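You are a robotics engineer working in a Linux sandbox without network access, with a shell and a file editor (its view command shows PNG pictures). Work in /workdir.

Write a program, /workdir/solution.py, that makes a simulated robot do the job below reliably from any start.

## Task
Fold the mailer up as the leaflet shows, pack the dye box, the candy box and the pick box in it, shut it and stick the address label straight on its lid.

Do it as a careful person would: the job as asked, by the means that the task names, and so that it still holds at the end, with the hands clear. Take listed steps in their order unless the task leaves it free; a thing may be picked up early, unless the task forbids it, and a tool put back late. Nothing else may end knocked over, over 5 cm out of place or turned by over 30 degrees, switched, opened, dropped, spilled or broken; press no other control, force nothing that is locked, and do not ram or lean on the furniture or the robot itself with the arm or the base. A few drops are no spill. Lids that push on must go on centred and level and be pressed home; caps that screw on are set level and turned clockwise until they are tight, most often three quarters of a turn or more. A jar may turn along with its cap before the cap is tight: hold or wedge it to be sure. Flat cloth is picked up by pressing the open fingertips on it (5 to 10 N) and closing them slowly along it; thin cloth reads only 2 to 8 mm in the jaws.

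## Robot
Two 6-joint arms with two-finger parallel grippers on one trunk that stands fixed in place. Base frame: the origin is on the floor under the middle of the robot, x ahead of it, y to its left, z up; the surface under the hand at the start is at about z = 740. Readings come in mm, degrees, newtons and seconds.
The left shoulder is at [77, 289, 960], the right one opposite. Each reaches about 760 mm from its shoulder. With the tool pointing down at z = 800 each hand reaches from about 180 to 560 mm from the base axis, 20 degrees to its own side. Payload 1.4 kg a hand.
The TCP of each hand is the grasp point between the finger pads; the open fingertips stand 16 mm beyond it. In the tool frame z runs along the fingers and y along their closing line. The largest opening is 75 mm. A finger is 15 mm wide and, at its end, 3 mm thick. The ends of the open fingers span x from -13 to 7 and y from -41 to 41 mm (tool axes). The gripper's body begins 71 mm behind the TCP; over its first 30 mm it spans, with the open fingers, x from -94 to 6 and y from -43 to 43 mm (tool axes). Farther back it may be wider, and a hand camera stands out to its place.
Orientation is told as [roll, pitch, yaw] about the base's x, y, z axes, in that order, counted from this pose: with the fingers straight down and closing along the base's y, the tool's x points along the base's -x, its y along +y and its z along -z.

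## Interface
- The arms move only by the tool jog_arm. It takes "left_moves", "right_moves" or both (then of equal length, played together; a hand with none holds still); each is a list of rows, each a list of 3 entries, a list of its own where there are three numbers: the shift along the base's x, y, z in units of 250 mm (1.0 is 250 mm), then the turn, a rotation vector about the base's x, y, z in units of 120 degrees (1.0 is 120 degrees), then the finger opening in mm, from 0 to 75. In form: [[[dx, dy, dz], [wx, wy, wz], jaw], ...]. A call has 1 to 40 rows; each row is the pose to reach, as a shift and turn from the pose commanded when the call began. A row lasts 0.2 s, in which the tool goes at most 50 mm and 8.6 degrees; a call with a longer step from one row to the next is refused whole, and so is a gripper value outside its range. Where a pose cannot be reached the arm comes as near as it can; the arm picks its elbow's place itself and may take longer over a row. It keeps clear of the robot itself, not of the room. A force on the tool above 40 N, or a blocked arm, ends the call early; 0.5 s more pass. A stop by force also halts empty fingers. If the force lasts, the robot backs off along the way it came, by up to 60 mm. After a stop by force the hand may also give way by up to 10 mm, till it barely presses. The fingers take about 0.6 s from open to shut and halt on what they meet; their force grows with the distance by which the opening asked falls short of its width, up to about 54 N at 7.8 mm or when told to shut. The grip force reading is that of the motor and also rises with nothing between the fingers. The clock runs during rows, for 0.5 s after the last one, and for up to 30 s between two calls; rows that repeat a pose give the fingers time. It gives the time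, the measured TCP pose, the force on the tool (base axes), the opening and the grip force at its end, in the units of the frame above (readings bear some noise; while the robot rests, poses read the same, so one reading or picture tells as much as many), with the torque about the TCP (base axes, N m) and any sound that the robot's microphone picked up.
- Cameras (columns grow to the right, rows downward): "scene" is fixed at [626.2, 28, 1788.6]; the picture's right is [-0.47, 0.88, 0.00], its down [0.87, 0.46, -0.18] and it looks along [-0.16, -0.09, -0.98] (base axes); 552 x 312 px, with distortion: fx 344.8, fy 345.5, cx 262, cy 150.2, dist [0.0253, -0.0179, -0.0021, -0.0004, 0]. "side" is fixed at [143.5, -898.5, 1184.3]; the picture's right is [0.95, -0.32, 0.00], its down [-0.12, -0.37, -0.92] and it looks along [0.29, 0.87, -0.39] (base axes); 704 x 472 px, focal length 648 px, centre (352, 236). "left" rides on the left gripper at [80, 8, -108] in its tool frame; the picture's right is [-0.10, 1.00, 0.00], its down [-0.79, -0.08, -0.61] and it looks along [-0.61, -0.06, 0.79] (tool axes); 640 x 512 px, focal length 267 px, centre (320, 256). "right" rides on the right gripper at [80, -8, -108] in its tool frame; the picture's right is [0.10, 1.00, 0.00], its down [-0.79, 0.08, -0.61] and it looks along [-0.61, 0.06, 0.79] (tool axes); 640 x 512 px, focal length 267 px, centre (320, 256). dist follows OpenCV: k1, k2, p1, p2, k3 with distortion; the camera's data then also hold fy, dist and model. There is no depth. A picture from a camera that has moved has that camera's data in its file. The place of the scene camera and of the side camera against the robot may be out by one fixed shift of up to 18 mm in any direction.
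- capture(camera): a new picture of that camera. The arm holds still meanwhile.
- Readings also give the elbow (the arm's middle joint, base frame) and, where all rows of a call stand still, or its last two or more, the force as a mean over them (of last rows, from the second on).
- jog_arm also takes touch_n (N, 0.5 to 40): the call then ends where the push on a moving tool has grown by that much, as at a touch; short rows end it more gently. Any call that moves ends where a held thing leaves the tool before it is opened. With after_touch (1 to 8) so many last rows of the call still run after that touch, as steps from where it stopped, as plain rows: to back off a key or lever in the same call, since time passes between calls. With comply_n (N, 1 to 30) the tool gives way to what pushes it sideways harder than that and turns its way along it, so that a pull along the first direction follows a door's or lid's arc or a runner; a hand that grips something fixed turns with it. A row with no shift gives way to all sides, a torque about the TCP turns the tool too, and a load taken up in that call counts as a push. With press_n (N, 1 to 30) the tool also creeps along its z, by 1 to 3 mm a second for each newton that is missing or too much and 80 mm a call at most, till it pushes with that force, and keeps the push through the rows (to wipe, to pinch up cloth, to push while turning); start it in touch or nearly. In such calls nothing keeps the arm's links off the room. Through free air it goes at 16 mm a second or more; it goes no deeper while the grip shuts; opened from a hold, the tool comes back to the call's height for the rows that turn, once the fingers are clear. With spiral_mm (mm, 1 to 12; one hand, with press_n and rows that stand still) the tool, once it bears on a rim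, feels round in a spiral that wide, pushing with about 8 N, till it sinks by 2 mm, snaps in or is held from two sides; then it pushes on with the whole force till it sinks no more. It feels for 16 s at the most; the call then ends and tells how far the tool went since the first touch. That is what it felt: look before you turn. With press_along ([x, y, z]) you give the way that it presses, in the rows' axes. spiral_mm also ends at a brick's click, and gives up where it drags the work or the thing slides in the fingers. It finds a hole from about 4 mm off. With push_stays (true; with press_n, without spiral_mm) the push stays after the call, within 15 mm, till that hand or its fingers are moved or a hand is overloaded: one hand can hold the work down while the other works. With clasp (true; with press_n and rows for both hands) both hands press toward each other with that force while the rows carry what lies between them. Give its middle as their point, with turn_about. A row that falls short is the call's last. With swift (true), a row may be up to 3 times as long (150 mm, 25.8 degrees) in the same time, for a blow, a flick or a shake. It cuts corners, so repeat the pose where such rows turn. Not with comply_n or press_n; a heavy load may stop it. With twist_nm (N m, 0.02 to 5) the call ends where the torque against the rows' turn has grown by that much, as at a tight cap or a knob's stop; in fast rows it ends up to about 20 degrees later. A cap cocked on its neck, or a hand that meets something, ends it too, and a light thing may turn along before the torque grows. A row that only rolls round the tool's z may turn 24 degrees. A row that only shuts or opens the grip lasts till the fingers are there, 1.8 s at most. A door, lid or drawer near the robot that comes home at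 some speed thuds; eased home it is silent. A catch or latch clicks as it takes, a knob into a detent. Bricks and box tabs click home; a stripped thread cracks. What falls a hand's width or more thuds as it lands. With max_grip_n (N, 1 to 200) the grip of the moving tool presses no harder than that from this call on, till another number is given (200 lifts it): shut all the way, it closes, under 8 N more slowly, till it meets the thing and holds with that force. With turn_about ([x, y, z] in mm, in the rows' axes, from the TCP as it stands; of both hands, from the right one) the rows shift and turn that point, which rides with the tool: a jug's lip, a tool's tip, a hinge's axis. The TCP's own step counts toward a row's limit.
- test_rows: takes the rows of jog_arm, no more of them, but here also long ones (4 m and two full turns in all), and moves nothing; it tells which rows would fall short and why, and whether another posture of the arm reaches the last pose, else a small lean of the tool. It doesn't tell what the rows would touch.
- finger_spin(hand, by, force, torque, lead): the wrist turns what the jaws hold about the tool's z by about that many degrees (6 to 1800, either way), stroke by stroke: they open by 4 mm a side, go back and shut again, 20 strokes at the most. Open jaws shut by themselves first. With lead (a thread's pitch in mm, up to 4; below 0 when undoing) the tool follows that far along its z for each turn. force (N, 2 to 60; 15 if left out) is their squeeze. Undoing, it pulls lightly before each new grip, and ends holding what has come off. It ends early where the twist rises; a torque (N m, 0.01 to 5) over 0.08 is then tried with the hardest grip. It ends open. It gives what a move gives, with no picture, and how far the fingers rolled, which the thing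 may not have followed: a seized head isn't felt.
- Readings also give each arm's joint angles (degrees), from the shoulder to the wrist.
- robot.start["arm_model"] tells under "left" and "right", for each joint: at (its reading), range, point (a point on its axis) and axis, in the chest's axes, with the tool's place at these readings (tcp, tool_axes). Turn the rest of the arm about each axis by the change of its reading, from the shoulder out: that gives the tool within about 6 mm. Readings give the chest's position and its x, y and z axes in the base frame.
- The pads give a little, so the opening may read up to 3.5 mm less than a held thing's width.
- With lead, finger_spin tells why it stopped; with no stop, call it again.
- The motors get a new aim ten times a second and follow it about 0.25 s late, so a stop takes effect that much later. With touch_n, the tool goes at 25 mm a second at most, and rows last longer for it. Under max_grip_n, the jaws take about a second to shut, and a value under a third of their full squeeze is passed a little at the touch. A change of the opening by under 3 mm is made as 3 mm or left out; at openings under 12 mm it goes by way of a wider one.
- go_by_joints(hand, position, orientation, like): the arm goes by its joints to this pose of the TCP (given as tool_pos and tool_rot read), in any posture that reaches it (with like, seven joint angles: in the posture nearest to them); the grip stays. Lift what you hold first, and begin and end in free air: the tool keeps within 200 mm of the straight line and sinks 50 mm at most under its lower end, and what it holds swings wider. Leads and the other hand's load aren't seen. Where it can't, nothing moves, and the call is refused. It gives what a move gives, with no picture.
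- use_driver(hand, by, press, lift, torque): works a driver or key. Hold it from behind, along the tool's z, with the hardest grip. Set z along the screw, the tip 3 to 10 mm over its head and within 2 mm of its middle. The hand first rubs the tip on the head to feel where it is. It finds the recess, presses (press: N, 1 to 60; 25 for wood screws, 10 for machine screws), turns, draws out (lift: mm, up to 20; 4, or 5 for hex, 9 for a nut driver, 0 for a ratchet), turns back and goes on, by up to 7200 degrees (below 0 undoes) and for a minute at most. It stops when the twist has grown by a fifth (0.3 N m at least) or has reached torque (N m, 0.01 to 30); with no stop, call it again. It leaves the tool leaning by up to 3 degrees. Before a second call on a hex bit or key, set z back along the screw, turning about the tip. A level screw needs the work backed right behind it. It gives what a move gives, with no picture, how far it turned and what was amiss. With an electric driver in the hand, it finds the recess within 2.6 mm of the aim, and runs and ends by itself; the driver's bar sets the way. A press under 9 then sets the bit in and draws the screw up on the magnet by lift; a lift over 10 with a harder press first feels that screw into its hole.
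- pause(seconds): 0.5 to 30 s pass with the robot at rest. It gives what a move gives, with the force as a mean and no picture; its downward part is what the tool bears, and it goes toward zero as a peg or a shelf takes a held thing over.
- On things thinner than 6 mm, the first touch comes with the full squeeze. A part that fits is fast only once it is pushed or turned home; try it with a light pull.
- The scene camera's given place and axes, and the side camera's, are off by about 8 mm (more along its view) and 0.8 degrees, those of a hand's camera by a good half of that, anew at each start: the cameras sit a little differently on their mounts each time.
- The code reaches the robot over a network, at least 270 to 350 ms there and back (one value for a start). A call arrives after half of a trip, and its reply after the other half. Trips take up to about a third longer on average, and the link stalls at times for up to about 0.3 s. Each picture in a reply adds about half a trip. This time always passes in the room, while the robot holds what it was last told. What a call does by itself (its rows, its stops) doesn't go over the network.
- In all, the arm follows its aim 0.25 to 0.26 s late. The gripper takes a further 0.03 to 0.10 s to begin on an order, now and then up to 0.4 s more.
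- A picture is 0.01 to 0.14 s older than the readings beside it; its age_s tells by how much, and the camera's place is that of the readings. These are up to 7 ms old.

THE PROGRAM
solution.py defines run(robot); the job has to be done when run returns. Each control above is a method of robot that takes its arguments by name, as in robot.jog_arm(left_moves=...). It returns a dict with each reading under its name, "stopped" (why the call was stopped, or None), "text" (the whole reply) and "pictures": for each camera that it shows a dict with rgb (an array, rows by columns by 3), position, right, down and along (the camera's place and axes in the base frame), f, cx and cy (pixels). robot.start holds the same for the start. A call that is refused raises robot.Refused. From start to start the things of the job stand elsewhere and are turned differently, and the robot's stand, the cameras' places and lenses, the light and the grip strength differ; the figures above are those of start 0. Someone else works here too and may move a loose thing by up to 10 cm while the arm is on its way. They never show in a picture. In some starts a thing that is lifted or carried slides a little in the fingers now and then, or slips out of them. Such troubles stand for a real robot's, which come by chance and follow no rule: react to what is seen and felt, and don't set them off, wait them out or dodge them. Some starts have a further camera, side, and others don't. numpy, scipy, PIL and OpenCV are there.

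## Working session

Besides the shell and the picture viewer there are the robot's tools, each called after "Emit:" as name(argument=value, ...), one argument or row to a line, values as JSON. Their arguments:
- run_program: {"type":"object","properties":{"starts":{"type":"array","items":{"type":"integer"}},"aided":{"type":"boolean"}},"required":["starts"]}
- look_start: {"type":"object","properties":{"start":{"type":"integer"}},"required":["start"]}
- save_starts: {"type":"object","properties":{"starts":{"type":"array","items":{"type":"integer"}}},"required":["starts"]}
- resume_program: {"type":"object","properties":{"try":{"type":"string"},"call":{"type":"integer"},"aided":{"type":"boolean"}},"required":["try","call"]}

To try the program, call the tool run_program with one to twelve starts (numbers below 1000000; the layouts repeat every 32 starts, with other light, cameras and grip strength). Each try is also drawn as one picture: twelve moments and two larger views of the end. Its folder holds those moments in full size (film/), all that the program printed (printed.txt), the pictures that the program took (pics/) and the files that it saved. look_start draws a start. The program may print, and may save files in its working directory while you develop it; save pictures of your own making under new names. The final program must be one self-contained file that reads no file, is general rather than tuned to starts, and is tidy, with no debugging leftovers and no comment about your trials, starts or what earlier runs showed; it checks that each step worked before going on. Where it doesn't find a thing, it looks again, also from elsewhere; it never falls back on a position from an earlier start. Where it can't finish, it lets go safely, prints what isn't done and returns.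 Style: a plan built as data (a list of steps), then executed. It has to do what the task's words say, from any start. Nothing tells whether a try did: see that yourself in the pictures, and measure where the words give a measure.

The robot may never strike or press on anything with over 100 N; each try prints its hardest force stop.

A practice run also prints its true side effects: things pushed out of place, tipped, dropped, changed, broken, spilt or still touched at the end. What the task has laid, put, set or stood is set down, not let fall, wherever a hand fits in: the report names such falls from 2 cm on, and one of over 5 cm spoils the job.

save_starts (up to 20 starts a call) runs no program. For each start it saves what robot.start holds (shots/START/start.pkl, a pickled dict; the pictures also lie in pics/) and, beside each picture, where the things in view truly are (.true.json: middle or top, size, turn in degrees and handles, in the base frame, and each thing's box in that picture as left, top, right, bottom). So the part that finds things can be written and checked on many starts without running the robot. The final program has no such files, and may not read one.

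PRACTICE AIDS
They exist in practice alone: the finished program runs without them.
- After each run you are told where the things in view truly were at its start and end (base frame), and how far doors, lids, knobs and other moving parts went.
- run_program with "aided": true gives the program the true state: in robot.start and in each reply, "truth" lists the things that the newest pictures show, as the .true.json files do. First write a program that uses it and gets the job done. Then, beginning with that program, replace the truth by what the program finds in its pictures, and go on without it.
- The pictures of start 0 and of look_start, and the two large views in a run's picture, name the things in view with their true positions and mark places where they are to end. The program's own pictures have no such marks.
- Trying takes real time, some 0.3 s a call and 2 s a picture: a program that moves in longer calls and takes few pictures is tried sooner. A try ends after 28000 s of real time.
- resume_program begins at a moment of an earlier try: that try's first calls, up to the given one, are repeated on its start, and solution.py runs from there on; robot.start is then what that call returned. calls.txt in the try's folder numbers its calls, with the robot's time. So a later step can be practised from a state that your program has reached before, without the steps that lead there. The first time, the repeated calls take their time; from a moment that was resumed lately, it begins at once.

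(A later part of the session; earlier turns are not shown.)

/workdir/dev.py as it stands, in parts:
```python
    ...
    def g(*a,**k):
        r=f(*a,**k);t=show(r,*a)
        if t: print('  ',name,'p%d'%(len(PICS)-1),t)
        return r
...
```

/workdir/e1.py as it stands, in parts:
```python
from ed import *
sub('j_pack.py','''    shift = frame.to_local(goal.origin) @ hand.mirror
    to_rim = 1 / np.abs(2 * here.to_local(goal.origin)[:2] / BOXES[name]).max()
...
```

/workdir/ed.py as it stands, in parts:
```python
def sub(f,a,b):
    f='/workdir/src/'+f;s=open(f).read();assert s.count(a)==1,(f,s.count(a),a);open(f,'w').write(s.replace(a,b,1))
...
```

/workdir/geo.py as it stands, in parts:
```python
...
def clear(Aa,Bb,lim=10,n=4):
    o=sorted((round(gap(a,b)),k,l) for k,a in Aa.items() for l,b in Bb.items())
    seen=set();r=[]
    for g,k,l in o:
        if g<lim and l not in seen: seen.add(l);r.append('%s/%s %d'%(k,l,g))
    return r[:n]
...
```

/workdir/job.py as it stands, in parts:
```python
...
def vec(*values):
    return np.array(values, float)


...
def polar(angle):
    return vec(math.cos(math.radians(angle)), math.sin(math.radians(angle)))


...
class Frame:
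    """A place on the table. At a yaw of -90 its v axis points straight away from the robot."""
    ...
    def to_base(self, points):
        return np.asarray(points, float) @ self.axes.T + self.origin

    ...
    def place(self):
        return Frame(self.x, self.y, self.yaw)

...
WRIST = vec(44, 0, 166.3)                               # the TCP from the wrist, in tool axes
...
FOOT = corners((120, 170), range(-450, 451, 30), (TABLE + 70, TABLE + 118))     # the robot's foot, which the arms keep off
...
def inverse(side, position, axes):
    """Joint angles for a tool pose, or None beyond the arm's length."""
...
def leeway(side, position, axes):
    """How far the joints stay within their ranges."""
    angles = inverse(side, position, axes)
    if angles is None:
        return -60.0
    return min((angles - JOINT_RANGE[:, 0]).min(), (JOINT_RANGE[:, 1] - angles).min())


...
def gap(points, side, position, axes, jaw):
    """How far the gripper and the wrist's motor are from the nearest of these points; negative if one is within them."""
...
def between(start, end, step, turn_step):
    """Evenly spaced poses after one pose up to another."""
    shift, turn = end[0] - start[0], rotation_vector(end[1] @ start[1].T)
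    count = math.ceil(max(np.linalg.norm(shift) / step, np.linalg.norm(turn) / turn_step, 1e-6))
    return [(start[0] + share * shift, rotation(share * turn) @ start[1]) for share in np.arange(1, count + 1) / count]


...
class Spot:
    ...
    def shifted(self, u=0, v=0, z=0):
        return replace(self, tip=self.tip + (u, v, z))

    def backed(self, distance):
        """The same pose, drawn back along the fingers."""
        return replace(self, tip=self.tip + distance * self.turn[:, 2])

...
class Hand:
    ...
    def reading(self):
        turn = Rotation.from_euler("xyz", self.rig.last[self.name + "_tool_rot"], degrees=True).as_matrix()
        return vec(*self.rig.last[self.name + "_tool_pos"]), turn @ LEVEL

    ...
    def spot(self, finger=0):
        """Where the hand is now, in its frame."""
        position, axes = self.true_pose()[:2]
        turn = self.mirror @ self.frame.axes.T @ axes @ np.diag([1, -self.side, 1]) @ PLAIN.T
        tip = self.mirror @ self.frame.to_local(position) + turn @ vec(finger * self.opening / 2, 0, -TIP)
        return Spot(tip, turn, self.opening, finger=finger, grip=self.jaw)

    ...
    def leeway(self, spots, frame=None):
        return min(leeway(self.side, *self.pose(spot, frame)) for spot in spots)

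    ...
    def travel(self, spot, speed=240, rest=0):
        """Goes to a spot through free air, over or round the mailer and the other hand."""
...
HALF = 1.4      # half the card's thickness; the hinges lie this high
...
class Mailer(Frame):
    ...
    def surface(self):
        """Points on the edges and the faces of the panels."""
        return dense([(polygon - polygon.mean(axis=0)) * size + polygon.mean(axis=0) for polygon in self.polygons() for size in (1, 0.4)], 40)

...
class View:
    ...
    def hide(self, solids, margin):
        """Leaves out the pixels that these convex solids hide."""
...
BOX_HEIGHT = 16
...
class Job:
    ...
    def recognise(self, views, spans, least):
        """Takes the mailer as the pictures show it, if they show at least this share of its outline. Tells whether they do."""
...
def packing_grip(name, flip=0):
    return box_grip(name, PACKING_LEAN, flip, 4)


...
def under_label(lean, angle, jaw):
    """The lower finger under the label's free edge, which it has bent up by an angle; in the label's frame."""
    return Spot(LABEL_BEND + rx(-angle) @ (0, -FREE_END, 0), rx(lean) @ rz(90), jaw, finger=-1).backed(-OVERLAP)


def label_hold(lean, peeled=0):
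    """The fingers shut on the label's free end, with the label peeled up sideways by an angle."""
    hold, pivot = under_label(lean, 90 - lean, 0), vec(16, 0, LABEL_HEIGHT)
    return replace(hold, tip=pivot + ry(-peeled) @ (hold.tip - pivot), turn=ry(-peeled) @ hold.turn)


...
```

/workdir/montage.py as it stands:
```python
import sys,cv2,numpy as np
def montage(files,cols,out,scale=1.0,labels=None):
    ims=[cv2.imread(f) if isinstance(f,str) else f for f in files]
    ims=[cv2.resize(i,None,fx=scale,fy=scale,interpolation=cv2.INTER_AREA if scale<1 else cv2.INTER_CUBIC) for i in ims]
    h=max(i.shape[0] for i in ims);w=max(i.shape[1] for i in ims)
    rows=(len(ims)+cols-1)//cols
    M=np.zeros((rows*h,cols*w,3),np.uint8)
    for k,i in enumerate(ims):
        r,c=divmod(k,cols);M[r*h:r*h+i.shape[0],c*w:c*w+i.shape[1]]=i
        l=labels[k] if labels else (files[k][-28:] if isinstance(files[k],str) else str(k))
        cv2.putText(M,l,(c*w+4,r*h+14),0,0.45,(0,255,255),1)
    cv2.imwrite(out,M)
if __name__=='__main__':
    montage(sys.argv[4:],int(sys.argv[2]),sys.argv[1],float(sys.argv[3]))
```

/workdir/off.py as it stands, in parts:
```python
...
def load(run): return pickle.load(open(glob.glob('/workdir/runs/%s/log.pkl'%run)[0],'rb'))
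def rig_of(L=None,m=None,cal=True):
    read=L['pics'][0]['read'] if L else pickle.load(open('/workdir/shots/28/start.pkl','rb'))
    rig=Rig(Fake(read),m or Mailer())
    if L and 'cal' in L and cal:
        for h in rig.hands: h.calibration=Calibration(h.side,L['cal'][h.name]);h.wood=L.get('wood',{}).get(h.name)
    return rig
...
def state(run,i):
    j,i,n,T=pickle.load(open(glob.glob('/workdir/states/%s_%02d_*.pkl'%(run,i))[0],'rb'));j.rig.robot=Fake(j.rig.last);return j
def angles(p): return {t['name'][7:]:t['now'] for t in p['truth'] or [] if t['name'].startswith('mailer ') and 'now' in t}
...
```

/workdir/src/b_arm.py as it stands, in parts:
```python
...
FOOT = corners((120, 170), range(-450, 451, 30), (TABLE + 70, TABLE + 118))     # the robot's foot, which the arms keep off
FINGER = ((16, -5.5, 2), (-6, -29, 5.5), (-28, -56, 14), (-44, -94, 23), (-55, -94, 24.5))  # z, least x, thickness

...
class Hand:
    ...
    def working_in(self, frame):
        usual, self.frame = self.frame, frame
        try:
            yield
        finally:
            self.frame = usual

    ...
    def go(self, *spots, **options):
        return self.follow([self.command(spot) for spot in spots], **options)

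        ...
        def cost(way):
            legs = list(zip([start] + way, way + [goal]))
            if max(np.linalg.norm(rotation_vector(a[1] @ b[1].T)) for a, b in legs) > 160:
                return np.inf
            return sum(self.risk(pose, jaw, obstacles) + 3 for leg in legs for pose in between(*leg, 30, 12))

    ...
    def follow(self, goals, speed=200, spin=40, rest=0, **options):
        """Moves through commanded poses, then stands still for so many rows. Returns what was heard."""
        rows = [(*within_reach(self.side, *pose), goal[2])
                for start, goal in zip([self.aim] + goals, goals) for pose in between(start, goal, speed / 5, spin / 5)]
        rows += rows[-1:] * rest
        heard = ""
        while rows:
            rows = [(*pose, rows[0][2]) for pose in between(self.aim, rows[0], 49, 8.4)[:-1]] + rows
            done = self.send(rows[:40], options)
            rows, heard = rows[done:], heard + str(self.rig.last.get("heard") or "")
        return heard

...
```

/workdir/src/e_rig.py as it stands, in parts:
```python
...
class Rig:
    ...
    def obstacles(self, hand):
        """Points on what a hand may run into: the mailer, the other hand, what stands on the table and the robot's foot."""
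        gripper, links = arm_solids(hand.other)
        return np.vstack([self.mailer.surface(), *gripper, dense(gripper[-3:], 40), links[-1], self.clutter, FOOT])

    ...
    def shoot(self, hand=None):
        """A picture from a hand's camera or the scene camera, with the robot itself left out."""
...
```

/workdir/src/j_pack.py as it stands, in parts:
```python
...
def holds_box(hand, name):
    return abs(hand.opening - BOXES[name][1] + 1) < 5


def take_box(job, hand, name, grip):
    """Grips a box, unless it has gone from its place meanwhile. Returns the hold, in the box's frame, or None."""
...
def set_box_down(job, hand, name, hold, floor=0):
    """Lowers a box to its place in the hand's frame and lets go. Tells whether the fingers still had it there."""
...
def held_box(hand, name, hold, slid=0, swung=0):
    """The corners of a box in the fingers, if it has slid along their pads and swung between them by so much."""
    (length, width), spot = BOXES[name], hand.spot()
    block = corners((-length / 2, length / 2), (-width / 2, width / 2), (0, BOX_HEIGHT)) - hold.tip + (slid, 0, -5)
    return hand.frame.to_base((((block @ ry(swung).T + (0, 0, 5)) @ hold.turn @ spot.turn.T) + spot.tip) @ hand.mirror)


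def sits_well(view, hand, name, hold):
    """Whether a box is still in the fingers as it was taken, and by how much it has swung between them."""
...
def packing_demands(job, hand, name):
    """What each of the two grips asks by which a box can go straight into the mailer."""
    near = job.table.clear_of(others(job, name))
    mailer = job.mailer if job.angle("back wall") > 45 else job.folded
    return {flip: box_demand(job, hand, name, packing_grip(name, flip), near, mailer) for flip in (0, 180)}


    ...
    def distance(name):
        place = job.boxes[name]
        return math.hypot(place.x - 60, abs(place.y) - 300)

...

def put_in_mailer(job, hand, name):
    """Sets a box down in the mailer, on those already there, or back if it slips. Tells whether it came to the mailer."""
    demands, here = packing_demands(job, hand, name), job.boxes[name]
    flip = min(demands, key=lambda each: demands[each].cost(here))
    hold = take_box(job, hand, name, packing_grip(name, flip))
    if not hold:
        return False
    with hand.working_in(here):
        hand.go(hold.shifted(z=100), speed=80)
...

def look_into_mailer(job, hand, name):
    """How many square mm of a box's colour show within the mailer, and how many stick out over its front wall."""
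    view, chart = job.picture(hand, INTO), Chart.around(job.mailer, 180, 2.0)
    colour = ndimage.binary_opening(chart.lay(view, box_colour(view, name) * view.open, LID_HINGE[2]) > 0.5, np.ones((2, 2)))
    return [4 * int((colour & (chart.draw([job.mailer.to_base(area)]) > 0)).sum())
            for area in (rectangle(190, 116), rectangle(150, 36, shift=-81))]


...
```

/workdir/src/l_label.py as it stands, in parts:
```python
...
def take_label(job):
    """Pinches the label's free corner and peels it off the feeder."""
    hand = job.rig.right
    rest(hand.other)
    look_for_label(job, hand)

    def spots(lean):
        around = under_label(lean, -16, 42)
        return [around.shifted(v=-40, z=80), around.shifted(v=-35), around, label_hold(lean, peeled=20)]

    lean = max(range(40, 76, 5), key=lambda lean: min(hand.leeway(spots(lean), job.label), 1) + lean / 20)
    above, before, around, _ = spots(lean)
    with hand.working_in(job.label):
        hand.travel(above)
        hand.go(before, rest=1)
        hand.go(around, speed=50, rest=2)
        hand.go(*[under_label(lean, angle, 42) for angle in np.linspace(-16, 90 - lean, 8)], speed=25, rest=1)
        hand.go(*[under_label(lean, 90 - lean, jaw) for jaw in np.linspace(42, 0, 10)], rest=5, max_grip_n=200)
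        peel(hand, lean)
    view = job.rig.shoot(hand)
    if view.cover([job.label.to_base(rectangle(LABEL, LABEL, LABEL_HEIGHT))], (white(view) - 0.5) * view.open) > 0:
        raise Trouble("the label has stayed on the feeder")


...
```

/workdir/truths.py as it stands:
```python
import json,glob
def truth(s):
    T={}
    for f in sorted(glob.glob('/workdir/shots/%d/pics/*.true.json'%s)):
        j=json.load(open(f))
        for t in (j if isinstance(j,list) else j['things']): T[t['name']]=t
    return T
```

View /workdir/v/a.png

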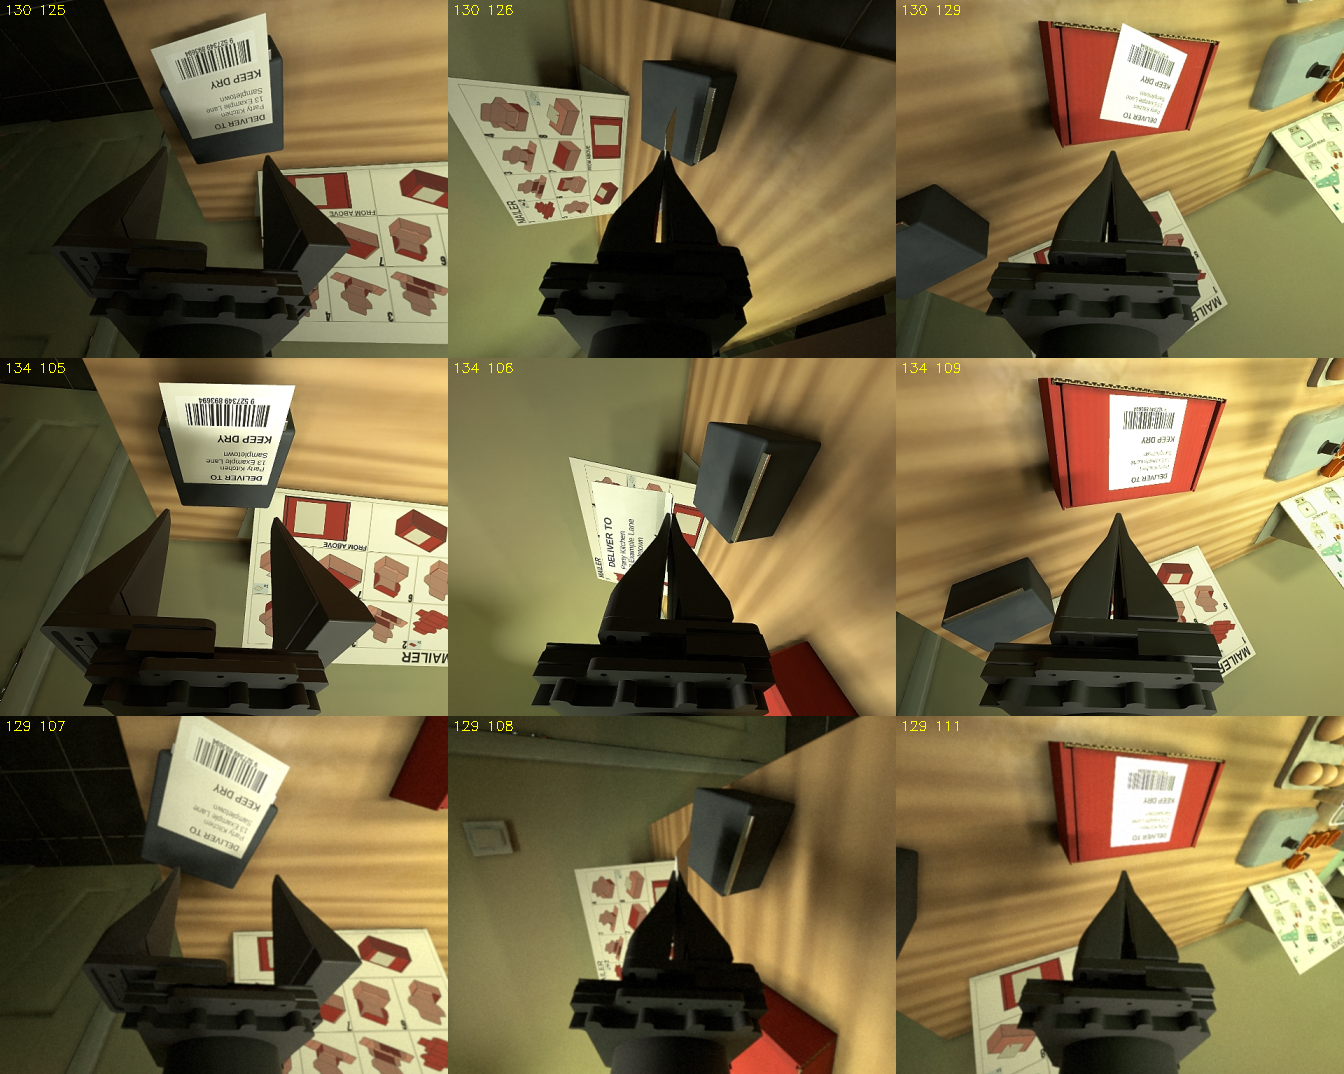

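```bash
cd /workdir; cat exp4.py; cat > /tmp/a.py <<'EOF'
import sys; sys.path.insert(0,'/workdir')
from off import *
for run in sorted(g.split('/')[-1] for g in glob.glob('runs/141_*')):
    L=load(run);rig=rig_of(L);out='';fr=state(run,25).mailer
    n0=int(glob.glob('states/%s_24_*'%run)[0].split('_')[-2])
    for m in L['moves']:
        if not n0<m['n']<n0+16: continue
        w=[w for w in m['where'] if w.split(':')[0] not in('go','follow','send','call')][-1]
        rig.last=m['read'];h=rig.right;h.frame=rig.left.frame=fr
        if w in('stick_label:2480','stick_label:2481','stick_label:2483'): out+=' r%s T%s'%(h.spot().tip.round(),vec(*m['read']['right_ft_torque']).round(2).tolist() if w.endswith('81') else '')
        if w.startswith('settle'): last=' l%s r%s'%(rig.left.spot().tip.round(),h.spot().tip.round())
    print(run[-3:],out,last)
EOF
python3 /tmp/a.py; ls runs/140_*/ | head -20; cat runs/140_*/printed.txt | cut -c1-220 | head -60
```

```text
import dev,job,traceback
from dev import *
from exp2 import lab
Z=2.5
def on(above,jaw=0,back=0,lean=58):
    return Spot((34,-12-back,Z+above),rx(lean)@rz(90),jaw).backed(FREE_END-OVERLAP)
def take(j,V):
    hand=j.rig.right;rest(hand.other);look_for_label(j,hand)
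    def spots(lean):
        around=under_label(lean,-16,42)
        return [around.shifted(v=-40,z=80),around.shifted(v=-35),around,label_hold(lean,peeled=20)]
    lean=max(range(40,76,5),key=lambda lean:min(hand.leeway(spots(lean),j.label),1)+lean/20)
    above,before,around,_=spots(lean);print('lean',lean)
    with hand.working_in(j.label):
        hand.travel(above);hand.go(before,rest=1);hand.go(around,speed=50,rest=2)
        hand.go(*[under_label(lean,a,42) for a in np.linspace(-16,90-lean,8)],speed=25,rest=1)
        hand.go(*[under_label(lean,90-lean,jaw) for jaw in np.linspace(42,0,10)],rest=5,max_grip_n=200)
        out=[]
        def F(): out.append('%s j%.1f'%((j.label.axes.T@vec(*j.rig.last['right_contact_force'])).round().astype(int),hand.opening))
        F();hand.go(label_hold(lean,peeled=10),speed=10,spin=10,rest=1);F()
        hold=label_hold(lean,peeled=20)
        hand.go(hold.shifted(z=4),speed=10,spin=10,rest=2);F()
        for sh in ((-3,0,12),(-8,0,22),(-14,0,32),(-22,0,45)):
            hand.go(hold.shifted(*sh),speed=25,rest=1);F()
        print('  ',' '.join(out).replace('  ',' '))
        hand.go(label_hold(lean).shifted(-22,-20,90),speed=30,rest=1)
    j.rig.shoot(hand);lab(j,'taken',j.label)
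def test(j):
    left,right=j.rig.hands
    fr=Frame(*j.mailer.to_base((0,max(50,450-j.mailer.x),0))[:2]);left.frame=right.frame=fr
    right.travel(on(150),120);right.go(on(55),speed=60,rest=3);lab(j,'over',fr)
    j.picture(left,OVER_LID.shifted(z=-20),fr)
    right.go(on(8),speed=20,rest=2);right.go(on(1).pressing(2),speed=20,rest=4);lab(j,'down',fr)
    j.picture(left,OVER_LID.shifted(z=-70),fr)
    with held_down(left,ON_LABEL.shifted(z=Z-LID_TOP).pressing(10)):
        lab(j,'held',fr)
        right.go(on(3,10),rest=4);right.go(on(13,10,25),speed=20,rest=2);right.go(on(40,10,45).shifted(35),speed=80)
    rest(right);lab(j,'end',fr)
def run(robot):
    PLAN[1:]=[('take',lambda j:take(j,0),()),('test',test,())]
    dev.main(robot,override=False,attempts=1)
128  r[ 35. -32.  96.] T r[ 35. -31.  91.] T[-0.12, -0.24, -0.02] r[ 34. -34.  83.] T  l[-24.  -1.  69.] r[ 35. -35.  80.]
129  r[ 35. -33.  91.] T r[ 35. -35.  81.] T[-0.03, 0.0, 0.03] r[ 35. -34.  83.] T  l[-24.   2.  71.] r[ 35. -35.  80.]
130  r[ 35. -30.  98.] T r[ 36. -28.  94.] T[0.02, -0.31, 0.04] r[ 34. -31.  86.] T  l[-26.  11.  71.] r[ 35. -28.  94.]
131  r[ 35. -33.  93.] T r[ 35. -34.  82.] T[-0.09, -0.06, -0.01] r[ 33. -33.  83.] T  l[-24.   1.  71.] r[ 35. -34.  80.]
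132  r[ 34. -32.  91.] T r[ 35. -33.  82.] T[-0.09, 0.01, 0.01] r[ 34. -32.  83.] T  l[-25.   3.  71.] r[ 35. -34.  80.]
133  r[ 34. -32.  91.] T r[ 34. -33.  83.] T[-0.09, -0.02, 0.02] r[ 34. -32.  83.] T  l[-25.   1.  71.] r[ 34. -34.  79.]
134  r[ 34. -34.  89.] T r[ 35. -35.  81.] T[-0.1, 0.01, 0.01] r[ 34. -34.  82.] T  l[-25.   2.  70.] r[ 35. -35.  79.]
135  r[ 34. -33.  89.] T r[ 36. -34.  81.] T[-0.06, -0.01, -0.02] r[ 34. -33.  81.] T  l[-24.   1.  71.] r[ 35. -34.  79.]
136  r[ 33. -33.  89.] T r[ 35. -35.  82.] T[-0.13, 0.05, 0.0] r[ 35. -34.  82.] T  l[-25.   1.  70.] r[ 35. -35.  81.]
137  r[ 33. -33.  90.] T r[ 36. -34.  82.] T[-0.1, 0.05, -0.05] r[ 35. -34.  82.] T  l[-24.   2.  69.] r[ 36. -34.  81.]
138  r[ 34. -34.  90.] T r[ 35. -34.  81.] T[-0.12, 0.0, -0.05] r[ 34. -34.  82.] T  l[-24.   3.  71.] r[ 35. -35.  80.]
139  r[ 34. -34.  89.] T r[ 35. -35.  82.] T[-0.11, -0.01, -0.01] r[ 34. -34.  83.] T  l[-25.   2.  71.] r[ 35. -35.  80.]
runs/140_start103/:
calls.txt
film
film.png
log.pkl
pics
printed.txt
solution.py
steps.txt

runs/140_start114/:
calls.txt
film
film.png
log.pkl
pics
printed.txt
solution.py
steps.txt

0:n47 lean 75
   [-1 0 3] j0.0 [2 4 1] j0.0 [ 2 10 -7] j0.0 [ 2 4 -4] j0.0 [ 0 0 -4] j0.0 [ 0 1 -4] j0.0 [ 1 0 -2] j0.0
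  taken [-11. -22. 152.] y5 t34 z[121, 183];1:n63   over [ 7. -1. 41.] y6 t47 z[4, 79];  down [ 8.  8. 12.] y1 t0 z[3, 20];  held [ 8.  9. 12.] y1 t0 z[3, 20];  end [7. 8. 4.] y1 t0 z[3, 5];2:n87 end M 307,-92,-90 d-8,3,
0:n51 lean 70
   [0 2 2] j0.0 [2 3 1] j0.0 [ 0 -2 5] j0.0 [ 1 0 -3] j0.0 [ 0 2 -4] j0.0 [ 1 2 -4] j0.0 [ 1 2 -3] j0.0
  taken [-22. -18. 176.] y2 t25 z[155, 196];1:n67   over [-1.  4. 64.] y3 t12 z[51, 76];  down [ 1.  4. 13.] y2 t8 z[3, 23];  held [ 1.  5. 13.] y2 t4 z[3, 23];  end [0. 5. 3.] y2 t0 z[3, 4];2:n89 end M 353,-56,-74 d-2,-
0:n47 lean 75
   [-2 -3 4] j0.0 [-1 -2 3] j0.0 [-2 -3 2] j0.0 [ 1 2 -3] j0.0 [ 0 3 -3] j0.0 [ 1 2 -4] j0.0 [ 1 2 -3] j0.0
  taken [-14. -26. 151.] y4 t35 z[120, 182];1:n63   over [ 4. -4. 42.] y5 t48 z[4, 80];  down [ 4.  5. 12.] y-1 t2 z[3, 22];  held [ 4.  5. 12.] y-1 t2 z[3, 21];  end [4. 5. 4.] y-1 t2 z[3, 5];2:n87 end M 450,-49,-104 d-
0:n47 lean 75
   [1 0 4] j0.0 [ 2 -3 3] j0.0 [ 3 -3 1] j0.3 [ 3 8 -8] j0.3 [ 0 0 -4] j0.0 [ 1 0 -3] j0.0 [ 1 0 -3] j0.0
  taken [-20. -22. 177.] y4 t36 z[148, 206];1:n63   over [ 2.  5. 65.] y3 t17 z[51, 79];  down [ 3.  4. 13.] y2 t15 z[3, 24];  held [ 3.  5. 14.] y1 t8 z[3, 25];  end [3. 5. 3.] y1 t0 z[3, 4];2:n87 end M 368,-59,-111 d-3
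0:n49 lean 75
   [ 2 -1 3] j0.0 [ 4 -4 3] j0.0 [ 1 -2 3] j0.0 [ 1 1 -4] j0.0 [ 0 1 -4] j0.0 [ 1 0 -3] j0.0 [ 2 1 -3] j0.0
  taken [-24. -12. 168.] y1 t9 z[161, 176];1:n65   over [ 1.  8. 61.] y0 t10 z[46, 76];  down [ 2.  8. 12.] y1 t3 z[3, 21];  held [ 1.  9. 12.] y0 t0 z[3, 21];  end [1. 9. 4.] y0 t0 z[3, 6];2:n89 end M 351,-63,-100 d-9,1
0:n47 lean 75
   [ 0 -1 0] j0.0 [0 0 2] j0.0 [ 1 10 -3] j0.0 [ 0 2 -4] j0.0 [ 0 3 -4] j0.0 [ 1 2 -5] j0.0 [ 0 2 -3] j0.0
  taken [-20. -26. 158.] y-1 t26 z[137, 179];1:n63   over [-0. -9. 46.] y0 t45 z[12, 79];  down [ 2. -2. 12.] y0 t0 z[3, 20];  held [ 2. -2. 12.] y0 t0 z[3, 20];  end [ 2. -2.  4.] y0 t0 z[3, 5];2:n86 end M 422,-71,-64 d
0:n45 lean 70
   [-1 -3 5] j0.0 [1 1 2] j0.0 [1 0 3] j0.0 [ 0 1 -3] j0.0 [ 0 -1 -2] j0.0 [ 1 2 -4] j0.0 [ 0 2 -4] j0.0
  taken [-12. -20. 157.] y-4 t35 z[130, 185];1:n61   over [ 8. -1. 41.] y4 t43 z[7, 76];  down [ 8.  8. 12.] y-1 t0 z[3, 21];  held [ 9.  8. 12.] y-1 t0 z[3, 21];  end [8. 8. 4.] y-1 t0 z[3, 5];2:n83 end M 427,33,-88 d-6
0:n51 lean 60
   [0 2 2] j0.4 [1 3 2] j0.4 [0 0 2] j0.4 [ 2 0 -5] j0.4 [ 0 2 -3] j0.4 [ 0 1 -4] j0.4 [ 1 0 -3] j0.4
  taken [-17. -21. 176.] y4 t29 z[152, 199];1:n67   over [ 4.  2. 66.] y4 t26 z[45, 88];  down [ 6.  1. 17.] y4 t25 z[3, 31];  held [ 6.  4. 13.] y2 t4 z[3, 23];  end [6. 4. 3.] y2 t0 z[3, 4];2:n91 end M 337,-13,-75 d-3,
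```

```bash
cd /workdir; cat > /tmp/a.py <<'EOF'
import sys; sys.path.insert(0,'/workdir')
from off import *
rows=[]
for run in sorted(g.split('/')[-1] for g in glob.glob('runs/141_*')+glob.glob('runs/138_*')):
    try: L=load(run)
    except Exception: continue
    rig=rig_of(L);ms=L['moves']
    for k,m in enumerate(ms[:-1]):
        rig.last=m['read']
        for h in rig.hands:
            if k and np.abs(vec(*m['read'][h.name+'_tool_pos'])-ms[k-1]['read'][h.name+'_tool_pos']).max()<1: continue
            p,a=h.reading();w=p-a@WRIST-(60,300*h.side,960);aim=ms[k+1]['aim'][h.name]
            short=np.abs(aim[0]-p).max()<1e-6 and m['control']=='jog_arm' and not m['read']['stopped'] and 'press_n' not in m['kw']
            rows.append((math.hypot(*w[:2]),w[2],short,run,m['n'],h.name[0],h.angles().round(),[x for x in m['where'] if x.split(':')[0] not in('go','follow','send','call')][-2:]))
for r in rows:
    if r[2]: print('SHORT r%.0f z%.0f'%r[:2],*r[3:])
ok=[r for r in rows if not r[2]]
for z0 in range(-60,200,20):
    c=sorted([r for r in ok if z0<=r[1]<z0+20],key=lambda r:r[0])[:2]
    for r in c: print('ok r%.0f z%.0f'%r[:2],*r[3:])
j=state('141_start130',18);h=j.rig.right
import truths
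for s in range(32):
    t=truths.truth(s).get('address label')
    if not t: continue
    fr=Frame(t['centre'][0]+5,t['centre'][1],t['yaw'])
    def spots(lean):
        around = under_label(lean, -16, 42)
        return [around.shifted(v=-40, z=80), around.shifted(v=-35), around, label_hold(lean, peeled=20)]
    lean = max(range(40, 76, 5), key=lambda lean: min(h.leeway(spots(lean), fr), 1) + lean / 20)
    print((s,lean,round(h.leeway(spots(lean),fr))),end=' ')
    if lean<60: print('\n  ',t['centre'],t['yaw'],[(l,[round(h.leeway([x],fr)) for x in spots(l)]) for l in (50,60,70)])
EOF
python3 /tmp/a.py
```

```text
SHORT r114 z140 138_start104 735 r [-45. -41. 142.  67.  48. -49.] ['shut_from_ajar:2368', 'travel:412']
SHORT r324 z198 138_start120 1 r [29. 11. 89. 79. 90. 28.] ['rest:1222', 'travel:412']
SHORT r278 z231 141_start130 1 r [ 7.  2. 93. 85. 90.  7.] ['rest:1222', 'travel:412']
SHORT r182 z79 141_start130 505 r [-11. -23. 149.  28.  90.  -1.] ['put_in_mailer:2156', 'travel:412']
SHORT r350 z-34 141_start131 418 l [ 42.  31. 129. -27. 124.  29.] ['press_home:1833', 'grip:418']
SHORT r105 z130 141_start135 399 r [ 25. -51. 149.  50.  99.  36.] ['roll:1811', 'travel:412']
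SHORT r289 z206 141_start139 1 r [ 9.  4. 96. 80. 90.  9.] ['rest:1222', 'travel:412']
ok r189 z-44 138_start97 74 l [ 34.  14. 154.  16.  98. -52.] ['move_box:2015', 'set_box_down:1981']
ok r189 z-44 138_start97 75 l [ 34.  14. 154.  15.  98. -52.] ['set_box_down:1984', 'grip:418']
ok r189 z-34 138_start97 73 l [ 33.  11. 154.  19.  98. -53.] ['set_box_down:1980', 'miss:464']
ok r192 z-36 141_start129 73 l [ 33.  12. 153.  19.  98. -53.] ['set_box_down:1987', 'miss:464']
ok r191 z-17 138_start97 72 l [ 33.   6. 152.  25.  98. -54.] ['park_box:2102', 'move_box:2013']
ok r193 z-18 141_start129 72 l [ 33.   7. 152.  24.  98. -54.] ['park_box:2109', 'move_box:2020']
ok r166 z17 141_start129 662 r [ 17. -16. 171. -30. 125. -71.] ['take_label:2462', 'travel:412']
ok r178 z6 138_start120 846 l [ 45.  -9. 169. -32.  78. -91.] ['shut_from_ajar:2370', 'take_lid:2339']
ok r193 z33 141_start129 669 r [ 19. -14. 165. -30. 128. -72.] ['take_label:2467', 'peel:2443']
ok r204 z26 138_start103 329 r [ 27.  -9. 156.  -0.  69. -61.] ['take_leaf:1592', 'travel:412']
ok r197 z60 138_start97 76 l [ 36.  -8. 142.  48.  98. -50.] ['move_box:2015', 'set_box_down:1985']
ok r199 z57 141_start129 76 l [ 35.  -7. 142.  48.  98. -51.] ['move_box:2022', 'set_box_down:1992']
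ok r180 z80 141_start130 511 r [-11. -24. 150.  28.  90.  -0.] ['let_go:2543', 'nudge:421']
ok r187 z75 138_start120 845 l [ 44. -23. 153.  14.  77. -92.] ['shut_from_ajar:2370', 'take_lid:2338']
ok r159 z96 138_start120 844 l [ 44. -35. 153.  24.  78. -90.] ['take_lid:2337', 'travel:412']
ok r164 z98 138_start120 825 l [ 56. -34. 152.  22.  88. -76.] ['take_lid:2337', 'travel:412']
ok r153 z119 141_start130 687 r [ 34. -44. 157.   3.  87. -61.] ['perform:2555', 'fold_flap:2326']
ok r195 z119 141_start139 583 r [ 13. -30. 151.  -3.  66. -74.] ['perform:2555', 'fold_flap:2326']
ok r105 z130 141_start135 400 r [ 25. -51. 149.  50.  98.  35.] ['leave:493', 'grip:418']
ok r115 z140 138_start104 737 r [-45. -41. 142.  66.  48. -48.] ['let_go:2523', 'nudge:421']
ok r116 z142 138_start104 741 r [-45. -41. 141.  66.  48. -48.] ['let_go:2523', 'nudge:421']
ok r116 z144 138_start104 743 r [-46. -41. 141.  67.  48. -48.] ['leave:497', 'nudge:421']
ok r74 z170 138_start104 733 r [-57. -48. 136.  86.  51. -80.] ['picture:1179', 'travel:412']
ok r112 z172 138_start104 714 r [-64. -36. 133.  86.  50. -91.] ['picture:1179', 'travel:412']
ok r143 z187 138_start120 821 r [ 48. -41. 134.  47.  86.  -4.] ['picture:1179', 'travel:412']
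ok r144 z186 138_start120 804 r [ 30. -39. 134.  50.  71. -23.] ['picture:1179', 'travel:412']
(0, 70, 10) (1, 65, 6) (2, 40, 1) 
   [457.0, -404.0, 815.0] -84.0 [(50, [3, 4, 7, -2]), (60, [6, 6, 10, -3]), (70, [8, -1, 4, -11])]
(3, 75, 20) (4, 65, 6) (5, 75, 4) (6, 70, 8) (7, 75, 3) (8, 70, 11) (9, 75, 7) (10, 75, 19) (11, 75, 0) (12, 65, 10) (13, 75, 0) (14, 70, 4) (15, 75, 7) (16, 75, 4) (17, 75, 5) (18, 70, 8) (19, 50, 3) 
   [420.0, -352.0, 815.0] -98.0 [(50, [11, 3, 11, 11]), (60, [1, -4, 4, 4]), (70, [-8, -46, -24, -31])]
(20, 75, 3) (21, 75, 3) (22, 75, 6) (23, 75, 16) (24, 65, 5) (25, 70, 8) (26, 75, 15) (27, 60, 5) (28, 75, 25) (29, 65, 4) (30, 75, 1) (31, 65, 1) 
```

```bash
cd /workdir; cat > /tmp/a.py <<'EOF'
import sys; sys.path.insert(0,'/workdir')
from off import *
def shoulder(side): return vec(*[(*(55*polar(a)+(60,300*side)),z) for a in range(0,360,20) for z in range(860,1001,20)])
rows=[]
for run in sorted(g.split('/')[-1] for g in glob.glob('runs/141_*')+glob.glob('runs/138_*')):
    try: L=load(run)
    except Exception: continue
    rig=rig_of(L);ms=L['moves']
    for k,m in enumerate(ms[:-1]):
        rig.last=m['read']
        for h in rig.hands:
            if k and np.abs(vec(*m['read'][h.name+'_tool_pos'])-ms[k-1]['read'][h.name+'_tool_pos']).max()<1: continue
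            p,a=h.reading();aim=ms[k+1]['aim'][h.name]
            short=np.abs(aim[0]-p).max()<1e-6 and m['control']=='jog_arm' and not m['read']['stopped'] and 'press_n' not in m['kw']
            rows.append((round(gap(shoulder(h.side),h.side,p,a,h.opening)),round(gap(FOOT,h.side,p,a,h.opening)),short,run,m['n'],h.name[0],h.angles().round(),[x for x in m['where'] if x.split(':')[0] not in('go','follow','send','call')][-2:]))
for r in sorted(rows,key=lambda r:r[0])[:22]: print(*r)
print()
for r in sorted(rows,key=lambda r:r[1])[:10]: print(*r)
print([r[:5] for r in rows if r[2]])
L=load('141_start130');j=state('141_start130',18);rig=j.rig;h=rig.right
m=[m for m in L['moves'] if m['n']==504][0];rig.last=m['read'];h.aim=h.reading()
sent=[]
h.follow=lambda goals,**k: sent.extend(goals)
here=j.boxes['pick box'];print(here,j.mailer.place())
for flip in (0,180):
  sent.clear()
  e=j.mailer.place();h.frame=Frame(*e.to_base((0,-2,0))[:2],e.yaw+90*h.side-flip)
  hold=packing_grip('pick box',flip);h.travel(hold.shifted(z=55).backed(65))
  print('flip',flip,len(sent))
  for a,b in zip([h.aim]+sent,sent):
    for p in between(a,b,30,8):
        q=inverse(-1,*p);print(p[0].round(),None if q is None else q.round(),round(gap(shoulder(-1),-1,*p,44)),round(gap(FOOT,-1,*p,44)))
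  break
EOF
python3 /tmp/a.py; sed -n 1,60p src/i_fold.py >/dev/null; grep -n "def held_down" -A12 src/*.py
```

```text
-10 122 False 138_start120 837 l [ 24. -49. 142.  44.  81. -12.] ['picture:1179', 'travel:412']
-7 87 False 138_start104 737 r [-45. -41. 142.  66.  48. -48.] ['let_go:2523', 'nudge:421']
-6 90 False 138_start104 741 r [-45. -41. 141.  66.  48. -48.] ['let_go:2523', 'nudge:421']
-5 86 True 138_start104 735 r [-45. -41. 142.  67.  48. -49.] ['shut_from_ajar:2368', 'travel:412']
-4 90 False 138_start104 743 r [-46. -41. 141.  67.  48. -48.] ['leave:497', 'nudge:421']
4 66 True 141_start135 399 r [ 25. -51. 149.  50.  99.  36.] ['roll:1811', 'travel:412']
4 62 False 141_start135 400 r [ 25. -51. 149.  50.  98.  35.] ['leave:493', 'grip:418']
5 62 False 141_start130 511 r [-11. -24. 150.  28.  90.  -0.] ['let_go:2543', 'nudge:421']
5 63 False 141_start130 512 r [-11. -24. 149.  29.  90.  -0.] ['leave:493', 'grip:418']
6 99 False 138_start104 733 r [-57. -48. 136.  86.  51. -80.] ['picture:1179', 'travel:412']
6 62 True 141_start130 505 r [-11. -23. 149.  28.  90.  -1.] ['put_in_mailer:2156', 'travel:412']
7 118 False 138_start120 801 l [ 54. -42. 139.  42. 106.  19.] ['picture:1179', 'travel:412']
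9 119 False 138_start120 821 r [ 48. -41. 134.  47.  86.  -4.] ['picture:1179', 'travel:412']
15 125 False 138_start120 804 r [ 30. -39. 134.  50.  71. -23.] ['picture:1179', 'travel:412']
17 119 False 138_start120 840 r [ 60. -38. 133.  47.  98.   9.] ['picture:1179', 'travel:412']
22 101 False 138_start104 714 r [-64. -36. 133.  86.  50. -91.] ['picture:1179', 'travel:412']
24 63 False 138_start97 77 l [ 11.  -3. 137.  44.  90.   3.] ['picture:1179', 'travel:412']
25 67 False 138_start97 468 l [  9.  -2. 136.  44.  90.   3.] ['picture:1179', 'travel:412']
26 64 False 141_start129 77 l [ 11.  -2. 136.  44.  90.   2.] ['picture:1179', 'travel:412']
28 69 False 141_start129 507 l [  9.  -1. 136.  44.  90.   2.] ['picture:1179', 'travel:412']
29 103 False 138_start120 835 l [ 36. -26. 139.  33.  87.  -5.] ['picture:1179', 'travel:412']
29 121 False 141_start135 401 r [ 36. -56. 132.  72. 104.  43.] ['leave:497', 'nudge:421']

142 -7 False 141_start130 440 r [ 37.  11. 138.  13. 112.  48.] ['fold_left_wall:1889', 'carry:1366']
62 -6 False 138_start97 75 l [ 34.  14. 154.  15.  98. -52.] ['set_box_down:1984', 'grip:418']
45 -4 False 141_start135 409 r [ -1.   2. 156. -12.  53.  12.] ['roll_wall:1846', 'roll:1814']
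85 -2 False 138_start100 698 r [ 42.  38. 122.  41. 154.  22.] ['perform:2535', 'stick_label:2461']
85 -2 False 138_start100 705 r [ 42.  37. 122.  41. 155.  23.] ['leave:493', 'grip:418']
89 -1 False 138_start107 85 l [ 50.  20. 140.  19.  89. -37.] ['set_box_down:1984', 'grip:418']
66 -1 False 138_start97 74 l [ 34.  14. 154.  16.  98. -52.] ['move_box:2015', 'set_box_down:1981']
63 0 False 138_start97 73 l [ 33.  11. 154.  19.  98. -53.] ['set_box_down:1980', 'miss:464']
175 0 False 141_start130 411 r [ 44.  19. 128.  14. 111.  44.] ['fold_left_wall:1880', 'take_wall:1860']
176 0 False 141_start130 412 r [ 44.  19. 128.  14. 111.  44.] ['take_wall:1861', 'pinch:480']
[(-5, 86, True, '138_start104', 735), (166, 171, True, '138_start120', 1), (148, 190, True, '141_start130', 1), (6, 62, True, '141_start130', 505), (220, 90, True, '141_start131', 418), (4, 66, True, '141_start135', 399), (134, 178, True, '141_start139', 1)]
Frame(x=np.float64(356.5), y=np.float64(-428.29826805035134), yaw=np.int64(186)) Frame(x=np.float64(371.5163703757917), y=np.float64(-53.26309421886968), yaw=np.float64(-102.99511396816398))
flip 0 5
[ 336. -430.  858.] [-29.   3. 131.  24.  76. -30.] 116 54
[ 336. -430.  858.] [-29.   3. 131.  24.  76. -30.] 116 54
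[ 320. -410.  860.] [-26.  -3. 137.  24.  79. -24.] 83 53
[ 303. -389.  863.] [-22.  -9. 141.  24.  82. -18.] 52 56
[ 287. -369.  866.] [-18. -15. 145.  25.  85. -11.] 26 63
[ 271. -348.  869.] [-13. -22. 149.  28.  89.  -2.] 8 62
[ 254. -328.  872.] [ -7. -28. 151.  32.  94.   7.] -8 64
[ 261. -300.  872.] [  3. -26. 150.  32.  98.  15.] -1 64
[ 268. -272.  872.] [ 12. -23. 148.  31. 101.  24.] 17 64
[ 274. -244.  873.] [ 20. -18. 146.  31. 104.  31.] 41 65
[ 281. -216.  873.] [ 26. -14. 142.  32. 107.  37.] 67 67
[ 288. -188.  873.] [ 32.  -9. 138.  32. 109.  43.] 95 66
[ 294. -160.  873.] [ 37.  -3. 133.  33. 110.  48.] 123 64
[ 301. -132.  873.] [ 41.   2. 128.  35. 111.  52.] 151 63
[ 308. -104.  873.] [ 44.   7. 122.  37. 112.  55.] 180 62
[314. -76. 873.] [ 47.  12. 116.  39. 113.  58.] 209 62
[321. -48. 873.] [ 49.  18. 109.  42. 114.  61.] 237 62
[321. -48. 873.] [ 49.  18. 109.  42. 114.  61.] 237 62
src/i_fold.py:117:def held_down(hand, spot):
src/i_fold.py-118-    """The hand presses the card on the table meanwhile."""
src/i_fold.py-119-    hand.travel(spot.pressing(0).shifted(z=90))
src/i_fold.py-120-    hand.go(spot.pressing(0).shifted(z=14), rest=1)
src/i_fold.py-121-    hand.settle(spot)
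src/i_fold.py-122-    yield
src/i_fold.py-123-    hand.go(spot.pressing(0).shifted(z=90))
src/i_fold.py-124-    rest(hand)
src/i_fold.py-125-
src/i_fold.py-126-
src/i_fold.py-127-def lay_out(job):
src/i_fold.py-128-    """Clears the boxes out of the way and brings the blank to where both hands can work on it."""
src/i_fold.py-129-    work = side_work(job) + tipping_work(job.rig.right) + front_stroke_work(job.rig.right)
```

```bash
cd /workdir; grep -n "def lab" -A14 exp2.py; cat > /tmp/e.py <<'EOF'
import sys; sys.path.insert(0,'/workdir')
from ed import *
sub('b_arm.py','''            rows = [(*pose, rows[0][2]) for pose in between(self.aim, rows[0], 49, 8.4)[:-1]] + rows
''','''            rows = [(*pose, row[2]) for last, row in zip([self.aim] + rows, rows) for pose in between(last, row, 49, 8.4)]
''')
sub('b_arm.py','''FINGER = (''','''SHOULDERS = vec(*[(*(55 * polar(angle) + (60, y)), z) for y in (-300, 300) for angle in range(-100, 101, 20) for z in range(880, 1001, 30)])
FINGER = (''')
sub('e_rig.py','''what stands on the table and the robot's foot."""''','''what stands on the table and the robot itself."""''')
sub('e_rig.py','''self.clutter, FOOT])''','''self.clutter, FOOT, SHOULDERS])''')
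between('j_pack.py','def put_in_mailer','def look_into_mailer','''def carry_to_mailer(job, hand, name, hold, flip):
    """Brings a held box over the mailer. Returns the place for it there, if it is fit to go in, and how far it has swung."""
    for _ in range(2):
        expected = job.mailer.place()
        place = Frame(*expected.to_base((0, -2, 0))[:2], expected.yaw + 90 * hand.side - flip)
        with hand.working_in(place), suppress(OutOfReach):
            if holds_box(hand, name):
                hand.travel(hold.shifted(z=55).backed(65), 150, rest=1)
            view = job.rig.shoot(hand)
            fast, swung = sits_well(view, hand, name, hold)
            view.hide([held_box(hand, name, hold)], 8)
            if not fast or not holds_box(hand, name):
                return None, swung
            if not job.recognise([view], {}, 0.45) or job.mailer.distance(expected) < 12:
                return place, swung
    return None, 0


def put_in_mailer(job, hand, name):
    """Sets a box down in the mailer, on those already there, or back if it slips. Tells whether it came to the mailer."""
    demands, here = packing_demands(job, hand, name), job.boxes[name]
    flip = min(demands, key=lambda each: demands[each].cost(here))
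    hold = take_box(job, hand, name, packing_grip(name, flip))
    if not hold:
        return False
    with hand.working_in(here):
        hand.go(hold.shifted(z=100), speed=80)
    place, swung = carry_to_mailer(job, hand, name, hold, flip)
    if place:
        with hand.working_in(place):
            hand.go(hold.shifted(z=85), speed=80)
            return set_box_down(job, hand, name, hold, 2 * HALF + BOX_HEIGHT * len(job.packed))
    job.boxes[name] = hand.slip
    if holds_box(hand, name):
        with hand.working_in(here):
            hand.travel(hold.shifted(z=100), 150)
            hand.go(hold.shifted(u=np.clip(swung, -30, 30), z=50), speed=80)
            set_box_down(job, hand, name, hold)
    return False


''')
sub('l_label.py','''    lean = max(range(40, 76, 5), key=lambda lean: min(hand.leeway(spots(lean), job.label), 1) + lean / 20)
''','''    lean = max(range(40, 76, 5), key=lambda lean: min(hand.leeway(spots(lean), job.label) + 6 * (lean <= 60), 1) + lean / 20)
''')
EOF
python3 /tmp/e.py; python3 build.py; grep -n "def carry_to_mailer" -B3 -A45 src/j_pack.py | tail -22; grep -n "class Frame" -A32 src/a_geometry.py; cat > /tmp/a.py <<'EOF'
import sys; sys.path.insert(0,'/workdir')
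from off import *
L=load('141_start130');j=state('141_start130',18);rig=j.rig;h=rig.right
m=[m for m in L['moves'] if m['n']==504][0];rig.last=m['read'];h.aim=h.reading()
sent=[]
h.follow=lambda goals,**k: sent.extend(goals)
e=j.mailer.place();h.frame=Frame(*e.to_base((0,-2,0))[:2],e.yaw+90*h.side)
hold=packing_grip('pick box',0);h.travel(hold.shifted(z=55).backed(65))
for a,b in zip([h.aim]+sent,sent):
    for p in between(a,b,30,8):
        q=inverse(-1,*p);print(p[0].round(),None if q is None else q.round(),round(gap(SHOULDERS,-1,*p,44)),round(gap(rig.clutter,-1,*p,44)),round(gap(j.mailer.surface(),-1,*p,44)))
EOF
python3 /tmp/a.py
```

```text
7:def lab(j,tag,fr):
8-    for c in ('scene','side'):
9-        try: j.rig.call('capture',camera=c)
10-        except Trouble: continue
11-        t=NOW.get('address label')
12-        if t: break
13-    r=j.rig.right;s=''
14-    if t: s='%s y%.0f t%.0f z%s'%(fr.to_local(t['centre']).round(),wrap(t['yaw']-fr.yaw),t['tilt'],[round(z-740) for z in t['foot_top_z']])
15-    print(' ',tag,s,end=';')
16-def test(j):
17-    left,right=j.rig.hands;V=START%3
18-    P=PANELS['base'] if 'base' in PANELS else None
19-    fr=Frame(*j.mailer.to_base((0,50,0))[:2]);left.frame=right.frame=fr
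20-    print('variant',V,'frame %.0f %.0f'%(fr.x,fr.y),'leeway',right.leeway([on(1)]))
21-    right.travel(on(150),120);right.go(on(55),speed=60,rest=3);lab(j,'over',fr)
263-        return False
264-    with hand.working_in(here):
265-        hand.go(hold.shifted(z=100), speed=80)
266-    place, swung = carry_to_mailer(job, hand, name, hold, flip)
267-    if place:
268-        with hand.working_in(place):
269-            hand.go(hold.shifted(z=85), speed=80)
270-            return set_box_down(job, hand, name, hold, 2 * HALF + BOX_HEIGHT * len(job.packed))
271-    job.boxes[name] = hand.slip
272-    if holds_box(hand, name):
273-        with hand.working_in(here):
274-            hand.travel(hold.shifted(z=100), 150)
275-            hand.go(hold.shifted(u=np.clip(swung, -30, 30), z=50), speed=80)
276-            set_box_down(job, hand, name, hold)
277-    return False
278-
279-
280-def look_into_mailer(job, hand, name):
281-    """How many square mm of a box's colour show within the mailer, and how many stick out over its front wall."""
282-    view, chart = job.picture(hand, INTO), Chart.around(job.mailer, 180, 2.0)
283-    colour = ndimage.binary_opening(chart.lay(view, box_colour(view, name) * view.open, LID_HINGE[2]) > 0.5, np.ones((2, 2)))
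284-    return [4 * int((colour & (chart.draw([job.mailer.to_base(area)]) > 0)).sum())
79:class Frame:
80-    """A place on the table. At a yaw of -90 its v axis points straight away from the robot."""
81-    x: float
82-    y: float
83-    yaw: float = -90.0
84-
85-    @property
86-    def origin(self):
87-        return vec(self.x, self.y, TABLE)
88-
89-    @property
90-    def axes(self):
91-        return rz(self.yaw)
92-
93-    def to_base(self, points):
94-        return np.asarray(points, float) @ self.axes.T + self.origin
95-
96-    def to_local(self, points):
97-        return (np.asarray(points, float) - self.origin) @ self.axes
98-
99-    def place(self):
100-        return Frame(self.x, self.y, self.yaw)
101-
102-    def put(self, other):
103-        self.x, self.y, self.yaw = other.x, other.y, other.yaw
104-
105-    def distance(self, other):
106-        return math.hypot(self.x - other.x, self.y - other.y)
107-
108-
109-def climb(score, start, steps, rounds=3):
110-    """Pattern search for the highest score near start."""
111-    best, steps = np.array(start, float), np.array(steps, float)
[ 336. -430.  885.] [-29.   0. 127.  31.  76. -30.] 116 86 171
[ 337. -430.  913.] [-29.  -2. 122.  38.  76. -30.] 116 105 180
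[ 337. -430.  941.] [-29.  -3. 117.  45.  76. -30.] 118 128 190
[ 337. -430.  970.] [-28.  -4. 111.  51.  76. -30.] 126 153 199
[ 337. -430.  998.] [-28.  -4. 105.  58.  76. -30.] 134 179 211
[ 336. -401.  998.] [-23.  -8. 108.  56.  79. -24.] 115 187 186
[ 335. -371.  998.] [-17. -11. 111.  55.  82. -17.] 100 187 163
[ 334. -342.  998.] [-10. -13. 113.  55.  86.  -9.] 92 189 142
[ 333. -313.  999.] [ -3. -14. 114.  55.  89.  -1.] 88 195 124
[ 332. -283.  999.] [  4. -14. 114.  55.  93.   6.] 87 204 110
[ 330. -254.  999.] [ 12. -13. 113.  55.  97.  14.] 90 217 91
[ 329. -225.  999.] [ 19. -11. 111.  56. 101.  22.] 100 229 70
[ 328. -195.  999.] [ 25.  -9. 109.  57. 104.  29.] 115 244 54
[ 327. -166.  999.] [ 31.  -5. 106.  59. 107.  36.] 136 261 49
[ 326. -137. 1000.] [ 36.  -1. 102.  61. 109.  43.] 160 281 54
[ 324. -107. 1000.] [ 41.   3.  97.  63. 111.  49.] 185 301 60
[ 323.  -78. 1000.] [ 45.   8.  91.  66. 113.  55.] 213 323 67
[ 322.  -49. 1000.] [ 49.  13.  85.  70. 114.  60.] 242 346 73
[322. -49. 975.] [ 49.  13.  91.  64. 114.  60.] 239 334 62
[322. -48. 949.] [ 49.  14.  96.  58. 114.  60.] 238 323 44
[321. -48. 924.] [ 49.  14. 101.  53. 114.  60.] 237 313 35
[321. -48. 899.] [ 49.  16. 105.  47. 114.  60.] 237 299 36
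[321. -48. 873.] [ 49.  18. 109.  42. 114.  61.] 237 288 38
```

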